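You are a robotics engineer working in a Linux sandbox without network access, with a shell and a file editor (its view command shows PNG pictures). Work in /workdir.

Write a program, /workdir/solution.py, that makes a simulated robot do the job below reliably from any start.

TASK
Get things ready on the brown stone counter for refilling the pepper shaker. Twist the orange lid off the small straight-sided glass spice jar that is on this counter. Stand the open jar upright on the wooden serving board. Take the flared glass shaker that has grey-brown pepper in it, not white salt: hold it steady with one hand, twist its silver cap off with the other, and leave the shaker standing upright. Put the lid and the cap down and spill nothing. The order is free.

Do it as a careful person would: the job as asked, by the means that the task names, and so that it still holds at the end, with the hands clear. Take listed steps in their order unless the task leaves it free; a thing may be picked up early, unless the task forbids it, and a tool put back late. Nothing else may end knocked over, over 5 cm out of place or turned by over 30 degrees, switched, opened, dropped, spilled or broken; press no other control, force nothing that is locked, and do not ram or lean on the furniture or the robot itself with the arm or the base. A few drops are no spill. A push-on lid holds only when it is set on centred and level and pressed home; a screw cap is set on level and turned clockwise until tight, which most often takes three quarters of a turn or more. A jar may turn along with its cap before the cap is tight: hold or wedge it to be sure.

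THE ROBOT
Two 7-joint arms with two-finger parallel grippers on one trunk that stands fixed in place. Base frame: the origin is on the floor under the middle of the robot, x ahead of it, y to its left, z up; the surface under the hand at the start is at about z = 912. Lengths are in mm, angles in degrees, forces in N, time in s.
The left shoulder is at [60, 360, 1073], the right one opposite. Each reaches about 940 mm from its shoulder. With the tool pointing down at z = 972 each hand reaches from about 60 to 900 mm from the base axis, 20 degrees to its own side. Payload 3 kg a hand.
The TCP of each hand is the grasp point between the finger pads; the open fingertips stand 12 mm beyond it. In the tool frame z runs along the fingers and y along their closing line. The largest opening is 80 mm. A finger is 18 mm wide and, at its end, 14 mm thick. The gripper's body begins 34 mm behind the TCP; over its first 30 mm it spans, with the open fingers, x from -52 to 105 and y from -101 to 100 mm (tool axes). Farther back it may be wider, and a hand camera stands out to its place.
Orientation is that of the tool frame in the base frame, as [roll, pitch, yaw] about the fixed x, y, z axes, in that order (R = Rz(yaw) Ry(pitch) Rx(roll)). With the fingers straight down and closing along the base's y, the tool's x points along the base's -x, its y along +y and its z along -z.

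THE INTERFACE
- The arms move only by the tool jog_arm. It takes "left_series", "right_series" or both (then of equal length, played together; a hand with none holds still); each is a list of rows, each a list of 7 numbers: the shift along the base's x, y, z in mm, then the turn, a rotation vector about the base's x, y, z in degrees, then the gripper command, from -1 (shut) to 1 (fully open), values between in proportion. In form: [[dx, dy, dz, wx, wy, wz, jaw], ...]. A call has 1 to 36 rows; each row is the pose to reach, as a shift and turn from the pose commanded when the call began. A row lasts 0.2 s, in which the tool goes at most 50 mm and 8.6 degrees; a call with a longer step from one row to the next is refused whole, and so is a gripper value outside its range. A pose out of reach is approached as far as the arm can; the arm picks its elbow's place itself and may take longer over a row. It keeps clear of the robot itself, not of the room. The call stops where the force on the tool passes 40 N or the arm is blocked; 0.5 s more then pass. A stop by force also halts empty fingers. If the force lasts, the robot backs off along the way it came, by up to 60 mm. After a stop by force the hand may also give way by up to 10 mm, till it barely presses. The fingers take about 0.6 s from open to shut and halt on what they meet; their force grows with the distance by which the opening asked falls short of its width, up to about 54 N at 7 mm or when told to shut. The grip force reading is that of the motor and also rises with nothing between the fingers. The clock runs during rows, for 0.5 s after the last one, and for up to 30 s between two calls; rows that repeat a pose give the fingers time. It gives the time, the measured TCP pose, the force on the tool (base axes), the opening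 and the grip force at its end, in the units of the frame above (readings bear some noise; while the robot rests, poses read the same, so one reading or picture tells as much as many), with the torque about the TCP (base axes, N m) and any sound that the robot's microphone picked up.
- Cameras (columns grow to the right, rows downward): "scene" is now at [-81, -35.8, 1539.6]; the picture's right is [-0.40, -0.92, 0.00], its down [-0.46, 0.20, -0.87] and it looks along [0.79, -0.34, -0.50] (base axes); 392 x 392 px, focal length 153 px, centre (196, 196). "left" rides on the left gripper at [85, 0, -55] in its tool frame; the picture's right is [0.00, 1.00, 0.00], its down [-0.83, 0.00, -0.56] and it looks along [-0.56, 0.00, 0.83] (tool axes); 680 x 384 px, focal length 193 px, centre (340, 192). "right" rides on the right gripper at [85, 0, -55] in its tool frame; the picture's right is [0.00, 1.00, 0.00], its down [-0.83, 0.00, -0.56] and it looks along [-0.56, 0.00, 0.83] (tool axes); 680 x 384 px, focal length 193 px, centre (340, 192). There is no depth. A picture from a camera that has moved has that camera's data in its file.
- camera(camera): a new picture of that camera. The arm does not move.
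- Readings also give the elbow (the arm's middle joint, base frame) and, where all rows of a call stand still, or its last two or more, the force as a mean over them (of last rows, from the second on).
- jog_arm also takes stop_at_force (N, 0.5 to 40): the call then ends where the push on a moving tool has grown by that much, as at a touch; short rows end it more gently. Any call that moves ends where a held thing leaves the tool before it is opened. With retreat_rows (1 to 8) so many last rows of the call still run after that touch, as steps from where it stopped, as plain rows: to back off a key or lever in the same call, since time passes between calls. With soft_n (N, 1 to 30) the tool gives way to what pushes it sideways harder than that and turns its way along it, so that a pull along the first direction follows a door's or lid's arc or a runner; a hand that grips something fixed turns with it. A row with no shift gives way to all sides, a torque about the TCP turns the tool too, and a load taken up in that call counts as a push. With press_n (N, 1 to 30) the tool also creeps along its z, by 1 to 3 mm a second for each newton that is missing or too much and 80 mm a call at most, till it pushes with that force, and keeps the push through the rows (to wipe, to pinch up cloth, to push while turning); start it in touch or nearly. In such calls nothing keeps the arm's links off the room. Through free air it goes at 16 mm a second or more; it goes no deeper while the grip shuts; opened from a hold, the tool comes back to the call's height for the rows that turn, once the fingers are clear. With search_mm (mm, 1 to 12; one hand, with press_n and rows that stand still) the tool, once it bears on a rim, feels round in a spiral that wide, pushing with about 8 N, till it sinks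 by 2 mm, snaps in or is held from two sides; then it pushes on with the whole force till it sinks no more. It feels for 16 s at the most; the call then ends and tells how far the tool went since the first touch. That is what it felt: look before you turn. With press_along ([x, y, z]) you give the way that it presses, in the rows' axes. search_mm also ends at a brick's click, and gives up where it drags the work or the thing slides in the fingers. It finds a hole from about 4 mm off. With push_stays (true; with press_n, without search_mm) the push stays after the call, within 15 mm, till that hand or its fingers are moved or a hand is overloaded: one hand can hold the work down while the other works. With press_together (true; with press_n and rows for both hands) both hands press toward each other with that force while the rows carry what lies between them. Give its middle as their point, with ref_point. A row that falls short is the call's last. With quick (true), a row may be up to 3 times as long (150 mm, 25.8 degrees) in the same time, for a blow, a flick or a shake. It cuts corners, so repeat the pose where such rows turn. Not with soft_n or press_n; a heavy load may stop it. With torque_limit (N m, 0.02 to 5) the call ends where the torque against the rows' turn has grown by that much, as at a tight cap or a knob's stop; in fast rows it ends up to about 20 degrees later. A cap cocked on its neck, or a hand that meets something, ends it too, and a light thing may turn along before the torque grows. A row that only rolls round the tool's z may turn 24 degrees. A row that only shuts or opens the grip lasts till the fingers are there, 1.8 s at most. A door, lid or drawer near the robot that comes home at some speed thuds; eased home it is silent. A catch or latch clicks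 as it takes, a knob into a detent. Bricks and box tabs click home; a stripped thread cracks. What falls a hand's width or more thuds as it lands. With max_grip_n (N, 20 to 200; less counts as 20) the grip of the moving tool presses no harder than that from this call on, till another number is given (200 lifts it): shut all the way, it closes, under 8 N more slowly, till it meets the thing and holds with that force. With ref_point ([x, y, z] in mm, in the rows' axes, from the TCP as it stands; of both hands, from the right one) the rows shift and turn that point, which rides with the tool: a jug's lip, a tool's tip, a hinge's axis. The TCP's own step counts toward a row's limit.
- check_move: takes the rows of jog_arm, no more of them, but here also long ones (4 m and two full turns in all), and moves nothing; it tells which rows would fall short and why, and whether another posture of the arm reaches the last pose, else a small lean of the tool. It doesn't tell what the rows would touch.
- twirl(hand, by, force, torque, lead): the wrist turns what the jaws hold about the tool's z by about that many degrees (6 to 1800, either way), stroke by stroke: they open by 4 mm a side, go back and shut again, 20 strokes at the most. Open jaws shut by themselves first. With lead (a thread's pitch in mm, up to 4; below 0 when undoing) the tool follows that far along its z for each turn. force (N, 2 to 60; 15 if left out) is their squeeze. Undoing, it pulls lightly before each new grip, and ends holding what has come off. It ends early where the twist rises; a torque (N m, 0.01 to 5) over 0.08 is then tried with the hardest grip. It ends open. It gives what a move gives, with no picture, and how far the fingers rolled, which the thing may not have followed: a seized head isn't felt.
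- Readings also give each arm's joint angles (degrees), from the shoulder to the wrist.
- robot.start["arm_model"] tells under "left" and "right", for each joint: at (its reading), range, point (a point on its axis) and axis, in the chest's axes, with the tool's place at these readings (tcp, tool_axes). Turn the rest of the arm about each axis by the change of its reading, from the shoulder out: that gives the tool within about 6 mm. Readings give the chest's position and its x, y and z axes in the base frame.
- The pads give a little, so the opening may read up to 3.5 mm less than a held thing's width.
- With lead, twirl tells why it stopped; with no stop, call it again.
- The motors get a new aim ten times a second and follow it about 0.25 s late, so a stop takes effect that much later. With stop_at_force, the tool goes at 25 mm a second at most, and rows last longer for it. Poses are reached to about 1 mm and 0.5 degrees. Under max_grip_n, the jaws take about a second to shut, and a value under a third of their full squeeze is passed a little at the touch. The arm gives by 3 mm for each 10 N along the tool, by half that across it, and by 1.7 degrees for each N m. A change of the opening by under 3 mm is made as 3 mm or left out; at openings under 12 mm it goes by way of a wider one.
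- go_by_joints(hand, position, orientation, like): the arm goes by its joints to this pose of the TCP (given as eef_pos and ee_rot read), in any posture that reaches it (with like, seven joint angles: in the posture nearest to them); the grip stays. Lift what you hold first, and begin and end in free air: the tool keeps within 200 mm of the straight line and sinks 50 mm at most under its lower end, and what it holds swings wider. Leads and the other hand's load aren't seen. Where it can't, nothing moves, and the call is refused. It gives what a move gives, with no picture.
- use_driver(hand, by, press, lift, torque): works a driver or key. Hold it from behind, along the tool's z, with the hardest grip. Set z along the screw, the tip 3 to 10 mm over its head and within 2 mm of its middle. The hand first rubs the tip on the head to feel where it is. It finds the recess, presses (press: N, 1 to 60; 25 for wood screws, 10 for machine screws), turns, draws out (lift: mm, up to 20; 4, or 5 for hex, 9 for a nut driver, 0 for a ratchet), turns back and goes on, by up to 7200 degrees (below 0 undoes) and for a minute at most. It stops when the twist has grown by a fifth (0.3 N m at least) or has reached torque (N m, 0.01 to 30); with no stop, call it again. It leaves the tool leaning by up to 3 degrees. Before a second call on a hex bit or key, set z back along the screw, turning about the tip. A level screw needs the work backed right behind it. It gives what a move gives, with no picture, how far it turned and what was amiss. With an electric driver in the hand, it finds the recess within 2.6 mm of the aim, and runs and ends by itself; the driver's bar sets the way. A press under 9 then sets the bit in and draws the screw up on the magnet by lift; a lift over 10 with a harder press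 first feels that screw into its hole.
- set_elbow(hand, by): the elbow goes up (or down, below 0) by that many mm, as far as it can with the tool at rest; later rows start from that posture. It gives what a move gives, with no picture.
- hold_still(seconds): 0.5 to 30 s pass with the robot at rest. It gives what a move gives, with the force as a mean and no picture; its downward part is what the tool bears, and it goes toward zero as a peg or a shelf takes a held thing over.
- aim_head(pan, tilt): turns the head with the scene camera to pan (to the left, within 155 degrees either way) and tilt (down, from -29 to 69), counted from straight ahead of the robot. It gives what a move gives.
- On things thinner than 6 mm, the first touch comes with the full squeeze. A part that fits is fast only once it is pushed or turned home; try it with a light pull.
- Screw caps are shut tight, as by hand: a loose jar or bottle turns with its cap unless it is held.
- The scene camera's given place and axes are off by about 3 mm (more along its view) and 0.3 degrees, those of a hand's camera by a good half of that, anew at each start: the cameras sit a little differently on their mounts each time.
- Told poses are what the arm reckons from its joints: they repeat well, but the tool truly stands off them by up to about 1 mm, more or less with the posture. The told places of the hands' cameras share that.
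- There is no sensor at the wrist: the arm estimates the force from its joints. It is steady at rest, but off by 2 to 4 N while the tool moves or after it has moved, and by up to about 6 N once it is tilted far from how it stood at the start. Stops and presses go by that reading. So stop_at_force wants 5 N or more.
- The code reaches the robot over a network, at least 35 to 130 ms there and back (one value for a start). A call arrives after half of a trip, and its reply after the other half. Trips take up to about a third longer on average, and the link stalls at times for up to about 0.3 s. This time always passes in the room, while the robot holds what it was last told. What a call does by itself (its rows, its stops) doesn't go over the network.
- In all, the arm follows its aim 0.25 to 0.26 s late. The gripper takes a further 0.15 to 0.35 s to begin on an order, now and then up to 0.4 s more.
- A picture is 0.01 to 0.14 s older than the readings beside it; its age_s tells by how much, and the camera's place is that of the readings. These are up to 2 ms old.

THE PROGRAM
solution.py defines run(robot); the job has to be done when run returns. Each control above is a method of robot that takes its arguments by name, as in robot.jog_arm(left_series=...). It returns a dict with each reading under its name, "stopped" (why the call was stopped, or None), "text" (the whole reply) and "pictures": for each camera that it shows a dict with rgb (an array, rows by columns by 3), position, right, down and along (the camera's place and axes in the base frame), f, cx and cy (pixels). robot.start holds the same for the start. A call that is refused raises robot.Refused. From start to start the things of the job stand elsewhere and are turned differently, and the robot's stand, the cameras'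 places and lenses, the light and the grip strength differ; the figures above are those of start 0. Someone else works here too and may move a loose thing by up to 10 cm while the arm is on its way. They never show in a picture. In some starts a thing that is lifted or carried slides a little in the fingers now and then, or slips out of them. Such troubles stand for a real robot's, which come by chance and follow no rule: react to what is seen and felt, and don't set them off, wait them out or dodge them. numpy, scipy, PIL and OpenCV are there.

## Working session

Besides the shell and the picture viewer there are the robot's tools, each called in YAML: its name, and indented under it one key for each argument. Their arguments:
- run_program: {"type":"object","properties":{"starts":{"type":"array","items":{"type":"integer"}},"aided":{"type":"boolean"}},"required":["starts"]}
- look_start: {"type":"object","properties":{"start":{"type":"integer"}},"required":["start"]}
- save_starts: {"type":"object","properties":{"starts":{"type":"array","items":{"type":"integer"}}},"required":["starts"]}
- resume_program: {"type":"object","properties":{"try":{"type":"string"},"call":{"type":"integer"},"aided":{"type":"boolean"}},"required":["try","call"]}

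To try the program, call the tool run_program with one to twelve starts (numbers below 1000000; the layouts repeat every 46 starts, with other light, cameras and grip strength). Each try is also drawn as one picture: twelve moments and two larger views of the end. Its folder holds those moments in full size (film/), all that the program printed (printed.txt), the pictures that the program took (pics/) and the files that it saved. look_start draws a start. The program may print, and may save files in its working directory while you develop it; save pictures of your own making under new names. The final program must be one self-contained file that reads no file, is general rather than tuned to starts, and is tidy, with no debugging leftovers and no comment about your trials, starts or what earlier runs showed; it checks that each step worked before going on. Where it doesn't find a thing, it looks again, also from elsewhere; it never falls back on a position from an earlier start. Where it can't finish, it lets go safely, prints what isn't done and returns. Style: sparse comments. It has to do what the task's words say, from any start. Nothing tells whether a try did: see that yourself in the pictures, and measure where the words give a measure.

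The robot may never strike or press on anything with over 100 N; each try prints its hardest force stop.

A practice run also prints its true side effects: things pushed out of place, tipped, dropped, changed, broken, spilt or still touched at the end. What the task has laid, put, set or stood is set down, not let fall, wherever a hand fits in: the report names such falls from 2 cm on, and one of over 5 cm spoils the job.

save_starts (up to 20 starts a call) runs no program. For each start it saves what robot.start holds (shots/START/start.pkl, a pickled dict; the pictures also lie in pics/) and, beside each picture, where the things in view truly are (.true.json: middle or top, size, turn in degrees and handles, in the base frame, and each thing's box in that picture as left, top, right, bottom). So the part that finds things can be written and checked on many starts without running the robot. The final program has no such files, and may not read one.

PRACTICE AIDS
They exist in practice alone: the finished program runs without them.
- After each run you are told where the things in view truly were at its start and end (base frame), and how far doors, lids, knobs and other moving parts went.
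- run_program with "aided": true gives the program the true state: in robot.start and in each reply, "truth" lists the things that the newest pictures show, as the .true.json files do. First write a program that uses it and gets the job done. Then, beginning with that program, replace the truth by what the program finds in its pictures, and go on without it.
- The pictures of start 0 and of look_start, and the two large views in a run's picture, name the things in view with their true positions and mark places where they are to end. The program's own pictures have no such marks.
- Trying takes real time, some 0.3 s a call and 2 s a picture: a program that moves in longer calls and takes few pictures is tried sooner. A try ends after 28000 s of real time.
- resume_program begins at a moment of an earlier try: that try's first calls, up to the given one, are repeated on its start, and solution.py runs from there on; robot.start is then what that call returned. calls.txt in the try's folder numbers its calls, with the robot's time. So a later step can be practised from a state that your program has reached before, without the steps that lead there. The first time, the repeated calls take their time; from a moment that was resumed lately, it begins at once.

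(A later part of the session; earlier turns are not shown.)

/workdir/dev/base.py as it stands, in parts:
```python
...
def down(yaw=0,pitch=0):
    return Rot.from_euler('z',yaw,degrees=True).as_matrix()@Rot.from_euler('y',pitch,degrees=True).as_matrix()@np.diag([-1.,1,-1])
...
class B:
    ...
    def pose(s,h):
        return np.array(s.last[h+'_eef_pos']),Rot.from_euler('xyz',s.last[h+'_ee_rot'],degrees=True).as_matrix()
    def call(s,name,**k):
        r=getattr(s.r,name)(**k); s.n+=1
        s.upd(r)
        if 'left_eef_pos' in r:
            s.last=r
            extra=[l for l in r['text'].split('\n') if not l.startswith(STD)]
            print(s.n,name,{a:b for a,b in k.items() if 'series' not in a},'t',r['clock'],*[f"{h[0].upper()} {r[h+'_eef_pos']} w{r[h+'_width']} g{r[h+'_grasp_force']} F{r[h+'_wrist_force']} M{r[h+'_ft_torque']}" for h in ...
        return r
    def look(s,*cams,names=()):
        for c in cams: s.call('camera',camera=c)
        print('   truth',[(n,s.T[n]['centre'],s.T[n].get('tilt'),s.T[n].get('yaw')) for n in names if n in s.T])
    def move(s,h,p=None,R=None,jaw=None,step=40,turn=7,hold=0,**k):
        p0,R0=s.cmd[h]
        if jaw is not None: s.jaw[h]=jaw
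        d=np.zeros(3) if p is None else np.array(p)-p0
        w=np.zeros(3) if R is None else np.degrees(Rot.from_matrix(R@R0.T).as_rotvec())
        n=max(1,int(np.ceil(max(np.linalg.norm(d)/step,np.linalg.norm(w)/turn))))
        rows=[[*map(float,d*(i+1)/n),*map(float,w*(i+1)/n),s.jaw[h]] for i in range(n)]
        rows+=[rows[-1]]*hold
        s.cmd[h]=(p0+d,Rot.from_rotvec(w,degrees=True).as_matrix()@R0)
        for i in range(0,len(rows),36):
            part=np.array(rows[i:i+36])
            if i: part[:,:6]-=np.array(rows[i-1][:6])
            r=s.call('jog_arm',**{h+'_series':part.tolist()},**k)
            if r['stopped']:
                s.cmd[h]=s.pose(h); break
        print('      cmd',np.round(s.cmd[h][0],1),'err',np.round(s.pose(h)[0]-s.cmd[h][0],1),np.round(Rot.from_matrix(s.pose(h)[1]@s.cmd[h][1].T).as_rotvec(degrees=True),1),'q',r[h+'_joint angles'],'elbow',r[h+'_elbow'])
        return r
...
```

```bash
cd /workdir; cat runs/006_start0/printed.txt | sed -E "s/jog_arm //; s/L \[[^]]*\] (w[0-9.]*) g[0-9.]* F\[[^]]*\] M\[[^]]*\]/L\1/; s/'stops so far[^']*'//; s/ q \[.*elbow/ e/" | cut -c1-200 | sed -n '151,230p' | grep -v '^      cmd' | tail -42; grep -n 'cmd' runs/006_start0/printed.txt | sed -n '1,24p' | cut -c1-200; ls runs/006_start0/pics/*.png | xargs -n1 basename | tr '\n' ' '
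```

```text
98 {} t 114.1 Lw55.4 R [430.5, -200.2, 1196.5] w54.4 g0.2 F[0.1, 0.1, 0.3] M[0.05, 0.07, -0.08]  []
99 {} t 115.7 Lw55.4 R [430.5, -200.2, 1196.6] w40.5 g54.0 F[-0.6, -0.2, 0.7] M[0.05, 0.02, -0.11]  []
100 {} t 117.1 Lw55.4 R [430.5, -199.7, 1196.9] w40.5 g53.6 F[-0.2, 0.7, 0.4] M[0.0, 0.0, -0.06]  []
101 {} t 119.2 Lw55.4 R [429.8, -199.8, 1197.5] w40.5 g53.8 F[0.8, 1.7, 1.7] M[-0.06, 0.21, -0.08]  []
102 {} t 121.5 Lw55.4 R [429.9, -199.7, 1198.4] w40.5 g53.9 F[-2.5, 1.0, 2.7] M[-0.13, -0.07, -0.27]  []
   truth [('pepper shaker', [430.0, -201.0, 1150.0], 0, -69.0), ('pepper shaker cap', [430.0, -201.0, 1198.0], 0, -128.0)]
104 {} t 123.0 Lw55.4 R [430.2, -199.9, 1202.3] w40.5 g54.1 F[0.7, -0.5, 0.0] M[-0.13, 0.07, -0.22]  []
   truth [('pepper shaker', [429.0, -201.0, 1150.0], 0, -69.0), ('pepper shaker cap', [431.0, -201.0, 1202.0], 0, -129.0)]
106 {'stop_at_force': 12} t 124.8 Lw55.4 R [429.9, -200.4, 1232.5] w40.5 g54.1 F[0.6, 0.8, -2.1] M[-0.27, 0.16, -0.2]  []
   truth [('pepper shaker', [429.0, -200.0, 1150.0], 0, -69.0), ('pepper shaker cap', [431.0, -201.0, 1232.0], 0, -129.0)]
109 {} t 127.0 Lw55.4 R [430.2, -200.7, 1232.8] w40.5 g54.0 F[1.2, 0.1, -0.1] M[-0.02, 0.26, -0.15]  []
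110 {} t 128.8 Lw55.4 R [399.4, -400.5, 1228.6] w40.5 g53.6 F[0.9, 1.0, 0.0] M[-0.07, 0.1, -0.15]  []
111 {} t 130.9 Lw55.4 R [400.1, -400.1, 944.6] w40.5 g53.9 F[-0.4, -1.0, 1.9] M[-0.03, 0.07, -0.1]  []
   truth [('pepper shaker', [429.0, -200.0, 1150.0], 0, -69.0), ('pepper shaker cap', [399.0, -400.0, 944.0], 0, 101.0)]
113 {'stop_at_force': 6} t 132.8 Lw55.4 R [400.6, -399.8, 924.3] w40.5 g54.3 F[-0.4, 1.4, 0.7] M[-0.34, 0.0, -0.2] STOP stopped in row 6 (right hand): the force on the tool changed by as much as was a
   truth [('pepper shaker', [429.0, -200.0, 1150.0], 0, -69.0), ('pepper shaker cap', [400.0, -400.0, 924.0], 0, 101.0)]
115 {} t 134.5 Lw55.4 R [400.5, -399.8, 924.3] w79.9 g0.1 F[1.0, -0.3, 0.2] M[-0.16, 0.13, -0.21]  []
116 {} t 136.6 Lw55.4 R [399.3, -400.5, 1240.0] w79.9 g0.0 F[-0.1, -0.6, -0.1] M[0.08, 0.03, -0.14]  []
   truth [('pepper shaker', [429.0, -201.0, 1149.0], 0, -69.0), ('pepper shaker cap', [399.0, -401.0, 919.0], 0, 101.0)]
118 {} t 138.5 Lw55.4 R [429.4, -199.5, 1239.3] w79.9 g0.0 F[1.1, -2.0, 1.1] M[0.08, 0.13, -0.18]  []
   truth [('pepper shaker', [429.0, -200.0, 1149.0], 0, -69.0), ('pepper shaker cap', [399.0, -401.0, 919.0], 0, 101.0)]
121 {} t 140.3 Lw55.4 R [429.9, -198.9, 1189.1] w79.9 g0.0 F[-0.4, -0.3, 30.2] M[1.41, 0.16, 0.0]  []
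   truth [('pepper shaker', [430.0, -200.0, 1143.0], 3, -69.0), ('pepper shaker cap', [399.0, -401.0, 919.0], 0, 101.0)]
124 {} t 142.2 Lw55.4 R [429.2, -194.6, 1191.1] w36.0 g52.9 F[-1.5, 14.5, 32.4] M[0.56, 0.17, 0.01]  []
125 {} t 143.8 Lw79.9 R [429.3, -200.2, 1174.6] w33.7 g54.1 F[0.0, -0.1, 0.6] M[-0.08, 0.06, -0.07]  []
   truth [('pepper shaker', [427.0, -203.0, 1120.0], 3, -70.0), ('pepper shaker cap', [399.0, -401.0, 919.0], 0, 101.0)]
128 {} t 146.4 Lw79.9 R [429.6, -200.2, 1174.4] w33.7 g53.4 F[-0.1, -0.2, 0.7] M[-0.07, -0.04, -0.04]  []
129 {} t 147.7 Lw79.9 R [379.1, -200.1, 1139.0] w33.7 g54.0 F[-0.6, 0.6, 0.7] M[-0.07, -0.06, -0.11]  []
130 {} t 149.4 Lw79.9 R [379.0, -200.9, 1031.6] w33.7 g53.8 F[0.1, 0.7, 1.2] M[-0.21, 0.09, -0.15]  []
131 {} t 151.4 Lw79.9 R [449.3, -200.4, 1032.9] w33.3 g50.7 F[0.2, -0.5, -1.0] M[-0.05, 0.03, -0.15]  []
   truth [('pepper shaker', [446.0, -202.0, 978.0], 2, -74.0), ('pepper shaker cap', [399.0, -401.0, 919.0], 0, 101.0)]
133 {} t 152.6 Lw79.9 R [478.6, -200.8, 1023.0] w33.3 g50.8 F[-0.5, -0.9, 0.0] M[-0.04, -0.01, -0.14]  []
   truth [('pepper shaker', [476.0, -202.0, 968.0], 2, -74.0), ('pepper shaker cap', [399.0, -401.0, 919.0], 0, 101.0)]
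135 {'stop_at_force': 6} t 153.8 Lw79.9 R [479.4, -200.1, 1017.5] w33.3 g50.9 F[0.1, -1.0, 2.0] M[0.03, 0.03, -0.08] STOP stopped in row 3 (right hand): the force on the tool changed by as much as was
   truth [('pepper shaker', [476.0, -202.0, 962.0], 2, -74.0), ('pepper shaker cap', [399.0, -401.0, 919.0], 0, 101.0)]
137 {} t 156.2 Lw79.9 R [479.5, -200.1, 1016.2] w55.4 g0.1 F[0.5, 0.7, 1.5] M[-0.13, 0.1, -0.01]  []
138 {} t 157.0 Lw79.9 R [479.6, -200.3, 1035.6] w55.4 g0.0 F[-0.7, -0.4, -0.8] M[-0.14, 0.0, -0.18]  []
   truth [('pepper shaker', [477.0, -204.0, 961.0], 0, -75.0), ('pepper shaker cap', [399.0, -401.0, 919.0], 0, 101.0)]
140 {} t 158.6 Lw79.9 R [379.7, -200.6, 1080.4] w55.4 g0.0 F[1.2, -0.1, 0.2] M[-0.13, 0.13, -0.23]  []
   truth [('pepper shaker', [477.0, -204.0, 961.0], 0, -75.0), ('pepper shaker cap', [399.0, -401.0, 919.0], 0, 101.0)]
2:      cmd [ 430.  150. 1140.] err [-0.7 -0.3 -0.7] [-0.2  0.1  0.1] q [82.8, -73.5, -70.4, 158.5, 40.1, 28.8, -108.0] elbow [100.0, 662.9, 1189.3]
4:      cmd [ 490. -143. 1100.] err [-0.2 -0.2  0.4] [-0.1  0.1  0. ] q [9.3, -13.1, 16.5, 128.1, 4.0, 64.6, 23.6] elbow [62.0, -336.1, 1398.9]
7:      cmd [ 490. -143. 1008.] err [ 0.1  0.5 -0.3] [-0.  0. -0.] q [9.3, -6.9, 17.3, 136.3, 2.7, 50.4, 24.8] elbow [96.0, -328.9, 1396.1]
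10:      cmd [ 490. -143. 1008.] err [ 0.   0.5 -0.1] [ 0.1 -0.  -0. ] q [9.3, -6.9, 17.3, 136.3, 2.7, 50.3, 24.7] elbow [95.0, -329.1, 1395.9]
12:      cmd [ 490. -143. 1196.] err [-0.1 -0.6 -0.5] [-0.   0.1 -0. ] q [9.2, -15.1, 15.4, 116.2, 4.1, 78.5, 23.3] elbow [51.0, -338.9, 1399.1]
14:      cmd [ 430. -200. 1196.] err [-0.5 -0.3 -0.3] [-0.  0. -0.] q [9.0, -29.1, 11.4, 128.7, 5.6, 80.0, 18.0] elbow [-24.9, -356.8, 1388.0]
16:      cmd [ 430.  -70. 1140.] err [-0.6 -0.5 -0.3] [ 0.1  0.  -0.3] q [134.7, -84.1, -74.2, 143.0, 44.1, -10.2, -118.2] elbow [336.0, 525.9, 1128.2]
19:      cmd [ 430. -200. 1140.] err [ 0.4 -0.4 -0.5] [ 0.   0.  -0.1] q [160.4, -87.5, -76.1, 124.6, 41.3, -18.8, -122.5] elbow [383.1, 390.1, 1107.1]
22:      cmd [ 430. -200. 1140.] err [ 0.1  0.  -0.4] [-0. -0. -0.] q [160.4, -87.5, -76.1, 124.7, 41.1, -19.0, -122.4] elbow [383.1, 390.1, 1107.1]
25:      cmd [ 430. -200. 1196.] err [-0.3 -0.2  0. ] [-0.   0.1 -0. ] q [9.0, -29.0, 11.4, 128.5, 5.7, 80.1, 18.0] elbow [-24.1, -357.0, 1389.0]
27:      cmd [ 430. -200. 1196.] err [-0.1 -0.6 -0.1] [ 0.  -0.  -0.3] q [5.0, -29.5, 14.5, 128.5, 7.3, 80.2, 36.8] elbow [-27.8, -346.9, 1387.1]
29:      cmd [ 430. -200. 1196.] err [-0.2 -0.2  0.1] [ 0.  -0.  -0.1] q [5.1, -29.5, 14.5, 128.5, 7.2, 80.2, 36.6] elbow [-27.8, -346.9, 1387.1]
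31:      cmd [ 430.  -200.  1196.2] err [-0.1 -0.1  0.2] [0.2 0.1 0.2] q [11.1, -28.8, 9.8, 128.5, 4.9, 80.1, 8.6] elbow [-22.2, -362.0, 1388.9]
33:      cmd [ 430.  -200.  1196.7] err [ 0.1 -0.3  0.1] [ 0.2  0.3 -0.2] q [20.6, -28.2, 2.1, 128.3, 1.3, 80.1, -37.6] elbow [-13.1, -383.8, 1390.1]
35:      cmd [ 430.  -200.  1197.2] err [-0.3  0.2  0.3] [-0.1  0.4  0.1] q [33.8, -28.5, -8.3, 128.0, -3.9, 80.6, -102.9] elbow [1.0, -413.9, 1389.9]
38:      cmd [ 430.  -200.  1202.2] err [-0.2 -0.1 -2. ] [-0.2  0.4  0. ] q [33.8, -28.4, -8.3, 127.7, -3.9, 81.0, -102.9] elbow [1.0, -413.9, 1389.9]
41:      cmd [ 430.  -200.  1197.2] err [-0.3  0.1  0.7] [-0.1  0.4  0. ] q [33.8, -28.5, -8.3, 128.1, -3.9, 80.6, -102.9] elbow [1.0, -413.9, 1389.9]
43:      cmd [ 430.  -200.  1197.2] err [-0.4  0.1  0.7] [-0.4 -0.  -0. ] q [33.7, -28.7, -8.1, 128.3, -4.2, 80.2, -102.7] elbow [0.1, -414.1, 1389.3]
45:      cmd [ 430.  -200.  1197.2] err [ 0.2 -0.5 -0. ] [-0.1 -0.1 -0.3] q [4.6, -29.5, 14.9, 128.3, 7.2, 80.4, 36.7] elbow [-28.0, -346.0, 1386.9]
47:      cmd [ 430.  -200.  1197.2] err [ 0.2 -0.2 -0.2] [-0.1 -0.1 -0.1] q [4.7, -29.5, 14.8, 128.3, 7.2, 80.4, 36.5] elbow [-26.9, -346.1, 1387.1]
49:      cmd [ 430.  -200.  1197.5] err [0.4 0.  0.1] [-0.  -0.  -0.1] q [10.6, -28.8, 10.1, 128.3, 5.0, 80.1, 8.8] elbow [-23.1, -360.8, 1389.1]
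51:      cmd [ 430.  -200.  1197.9] err [0.2 0.1 0.2] [0.3 0.2 0. ] q [20.3, -28.3, 2.4, 128.3, 1.5, 80.0, -37.9] elbow [-13.7, -384.1, 1390.0]
53:      cmd [ 430.  -200.  1198.5] err [-0.1 -0.4 -0.1] [ 0.2  0.1 -0. ] q [33.5, -28.8, -8.1, 128.3, -3.7, 80.2, -103.0] elbow [-1.0, -413.9, 1389.0]
56:      cmd [ 430.  -200.  1203.5] err [ 0.1 -0.3  0.3] [ 0.2  0.1 -0.1] q [33.4, -28.7, -8.1, 127.5, -3.7, 81.0, -102.9] elbow [-0.0, -414.0, 1389.1]
000_left.png 000_right.png 000_scene.png 004_right.png 006_right.png 012_left.png 015_right.png 016_left.png 018_right.png 019_left.png 028_right.png 030_right.png 040_right.png 042_right.png 044_right.png 045_left.png 050_right.png 053_right.png 056_right.png 059_right.png 060_left.png 062_right.png 063_left.png 067_right.png 068_left.png 074_right.png 076_right.png 079_right.png 082_right.png 085_right.png 087_right.png 089_right.png 096_left.png 098_right.png 099_left.png 101_right.png 102_left.png 111_right.png 113_right.png 123_right.png 125_right.png 127_right.png 128_left.png 133_right.png 135_right.png 139_right.png 141_right.png 142_left.png 144_right.png 145_left.png 149_right.png 150_left.png 156_right.png 158_right.png 160_right.png 163_right.png 165_right.png 
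```

```bash
cd /workdir; cat > dev/crop.py <<'E'
import sys
from PIL import Image, ImageDraw
out=sys.argv[1]; nc=int(sys.argv[2]); box=tuple(map(int,sys.argv[3].split(','))); z=float(sys.argv[4]); fs=sys.argv[5:]
ims=[Image.open(f).convert('RGB').crop(box) for f in fs]
ims=[i.resize((int(i.size[0]*z),int(i.size[1]*z)),Image.BICUBIC) for i in ims]
w,h=ims[0].size
nr=(len(ims)+nc-1)//nc
M=Image.new('RGB',(w*nc,h*nr))
for k,im in enumerate(ims):
    ImageDraw.Draw(im).text((4,4),fs[k].split('/')[-1],fill=(255,255,0))
    M.paste(im,((k%nc)*w,(k//nc)*h))
M.save(out)
E
cd runs/006_start0/pics; python3 /workdir/dev/crop.py /workdir/dev/m1.png 4 240,90,440,350 2 087_right.png 089_right.png 096_left.png 098_right.png 127_right.png 128_left.png 141_right.png 156_right.png 163_right.png 059_right.png 067_right.png 056_right.png
```

```text
(no output)
```

View /workdir/dev/m1.png

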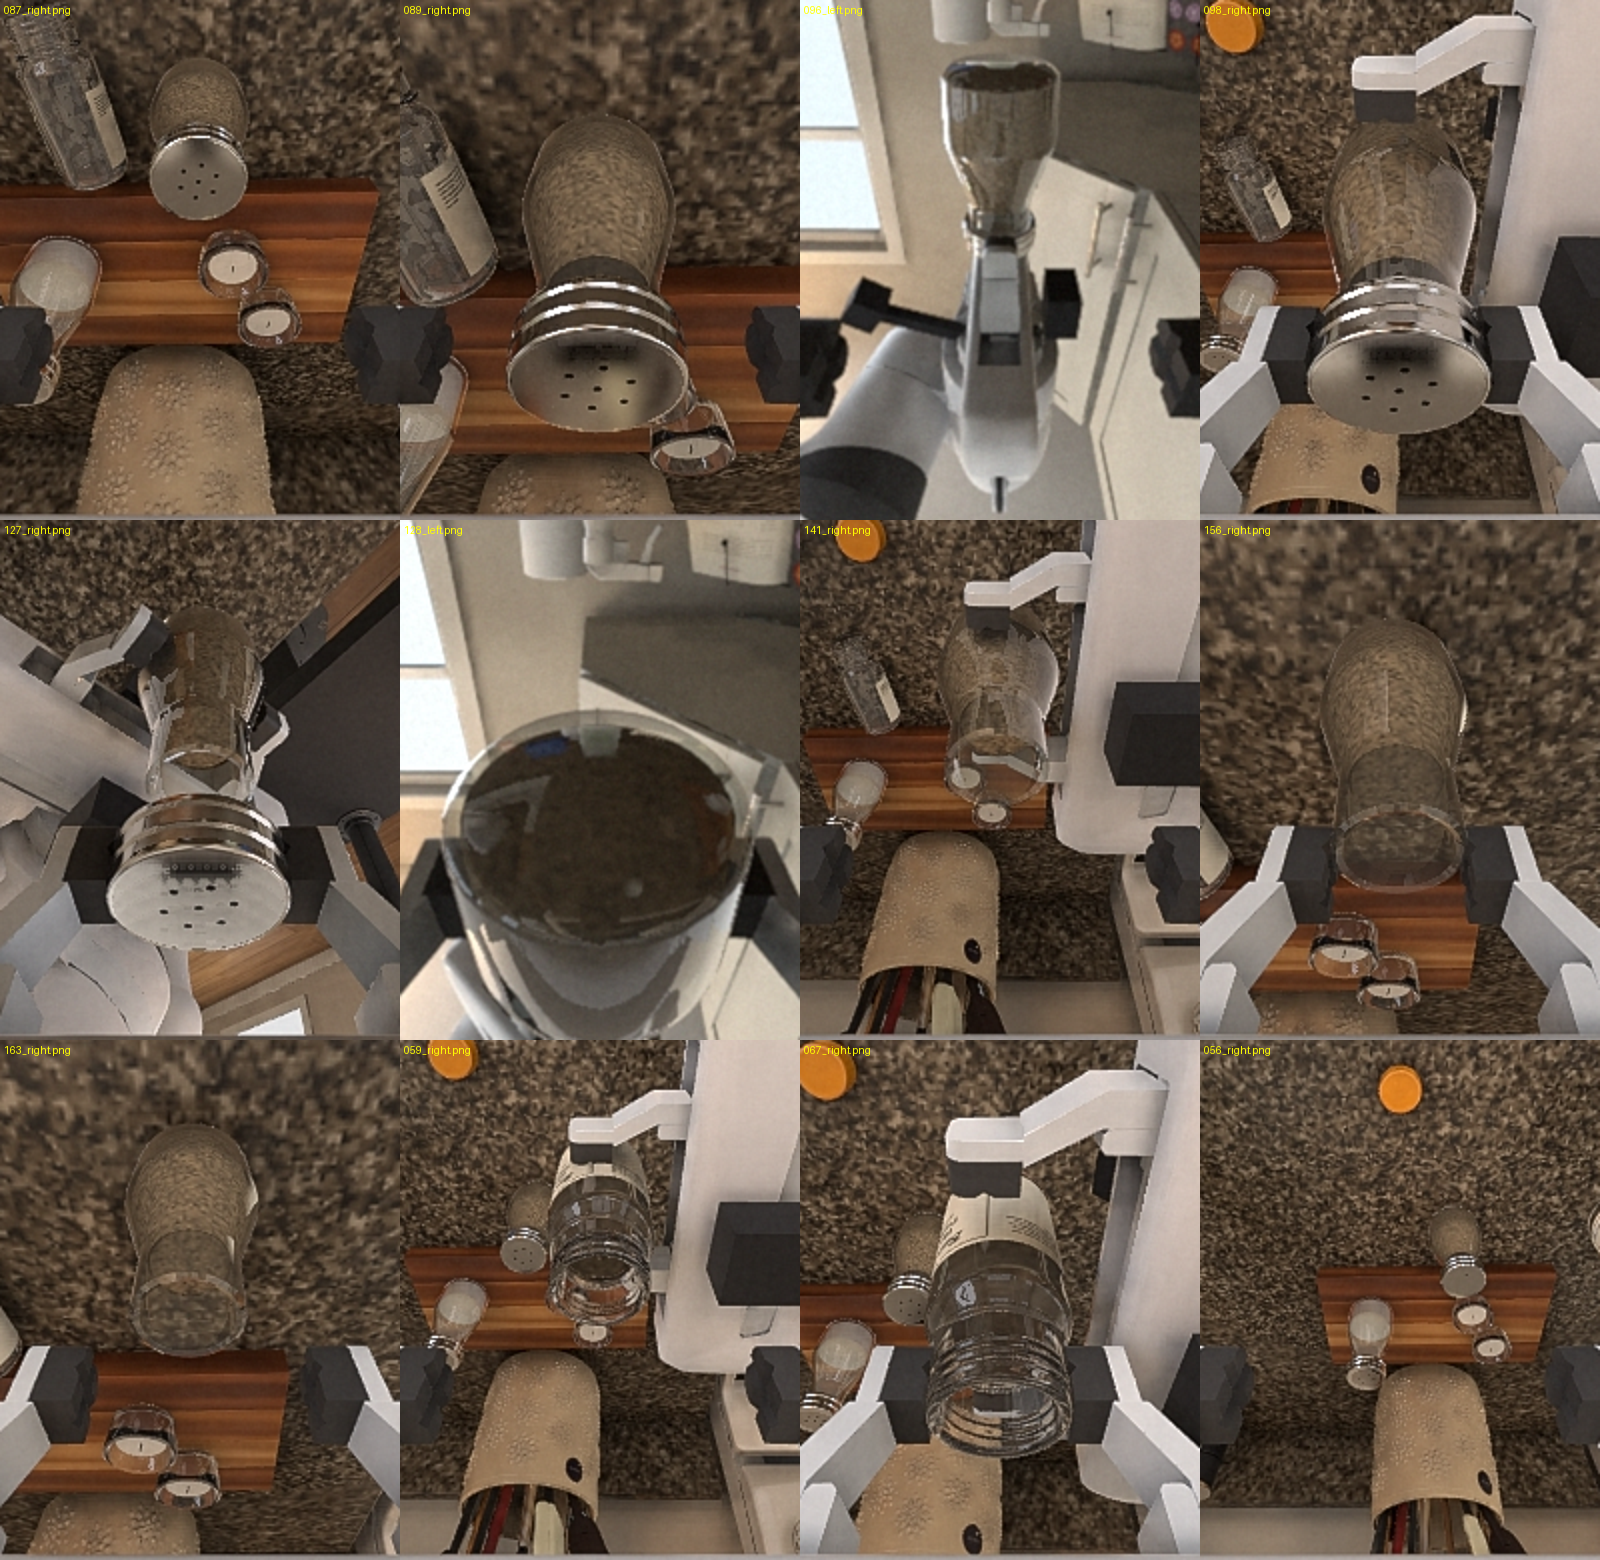

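```bash
cd /workdir; python3 - <<'E'
s=open('dev/base.py').read()
s=s.replace("        print('      cmd'","        if VERB: print('      cmd'")
s=s.replace("STD=","VERB=False\nSTD=")
s=s.replace("""        for c in cams: s.call('camera',camera=c)
""","""        for c in cams: s.call('camera',camera=c)
        s.log.append((cams,s.last['right_eef_pos'],dict(s.T)))
        pickle.dump(s.log,open('log.pkl','wb'))
""").replace("s.n=0;","s.n=0; s.log=[];")
open('dev/base.py','w').write(s)
E
cat dev/base.py - > solution.py <<'E'
def run(robot):
    b=B(robot)
    ALL=('spice jar','pepper shaker','wooden serving board','salt shaker')
    r=b.call('go_by_joints',hand='left',position=[430,170,1200],orientation=[0,90,-90],like=[10,-20,10,140,90,70,-150])
    print(r['left_joint angles'],r['left_elbow'])
    b.cmd['left']=b.pose('left')
    for x,y in((350,-680),(380,-560),(400,-440),(400,-320),(400,-200),(400,-80),(520,-100),(520,-230),(520,-360),(520,-480)):
        b.move('right',[x,y,1230],down()); b.look('right',names=ALL)
    bx=np.array(b.T['stone counter spray bottle']['centre'] if 'stone counter spray bottle' in b.T else b.T['stone counter spray trigger']['centre'])
    for k,(body,cap) in enumerate((('spice jar','lid'),('pepper shaker','pepper shaker cap'))):
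        N=(body,cap)
        p=np.array(b.T[body]['centre'])
        b.move('right',[min(p[0],520),max(p[1],-480),1230],down(),jaw=1); b.look('right',names=N)
        p=np.array(b.T[body]['centre'])
        if p[1]<bx[1]+150 or p[0]>bx[0]+110: continue
        b.move('right',[p[0],p[1],1100],down(),jaw=1); b.look('right',names=N)
        p=np.array(b.T[body]['centre'])
        if p[1]<bx[1]+150: continue
        b.move('right',[p[0],p[1],1045],down(),jaw=1); b.look('right',names=N)
        p=np.array(b.T[body]['centre'])
        b.move('right',[p[0],p[1],1045],down(),jaw=1)
        b.move('right',[p[0],p[1],1007],down(),step=15); b.look('right',names=N)
        b.move('right',jaw=-1,hold=2)
        q=np.array([bx[0],-200])
        for w in([p[0],p[1],1037],[p[0],p[1],1100],[p[0],p[1],1160],[*q,1160],[*(q+[0,-150]),1160],[p[0],p[1],1160],[p[0],p[1],1030]):
            r=b.move('right',w,down(),step=25); b.look('right',names=N)
            print('REL',body,np.round(np.array(b.T[body]['centre'])-r['right_eef_pos'],0),b.T[body]['tilt'],r['right_width'])
            if r['right_width']<20: break
        else:
            b.move('right',[p[0],p[1],1000],down(),step=2.5,stop_at_force=6)
        b.move('right',jaw=1,hold=2)
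        b.move('right',[p[0],p[1],1230],down()); b.look('right',names=N)
E
```

```text
(no output)
```

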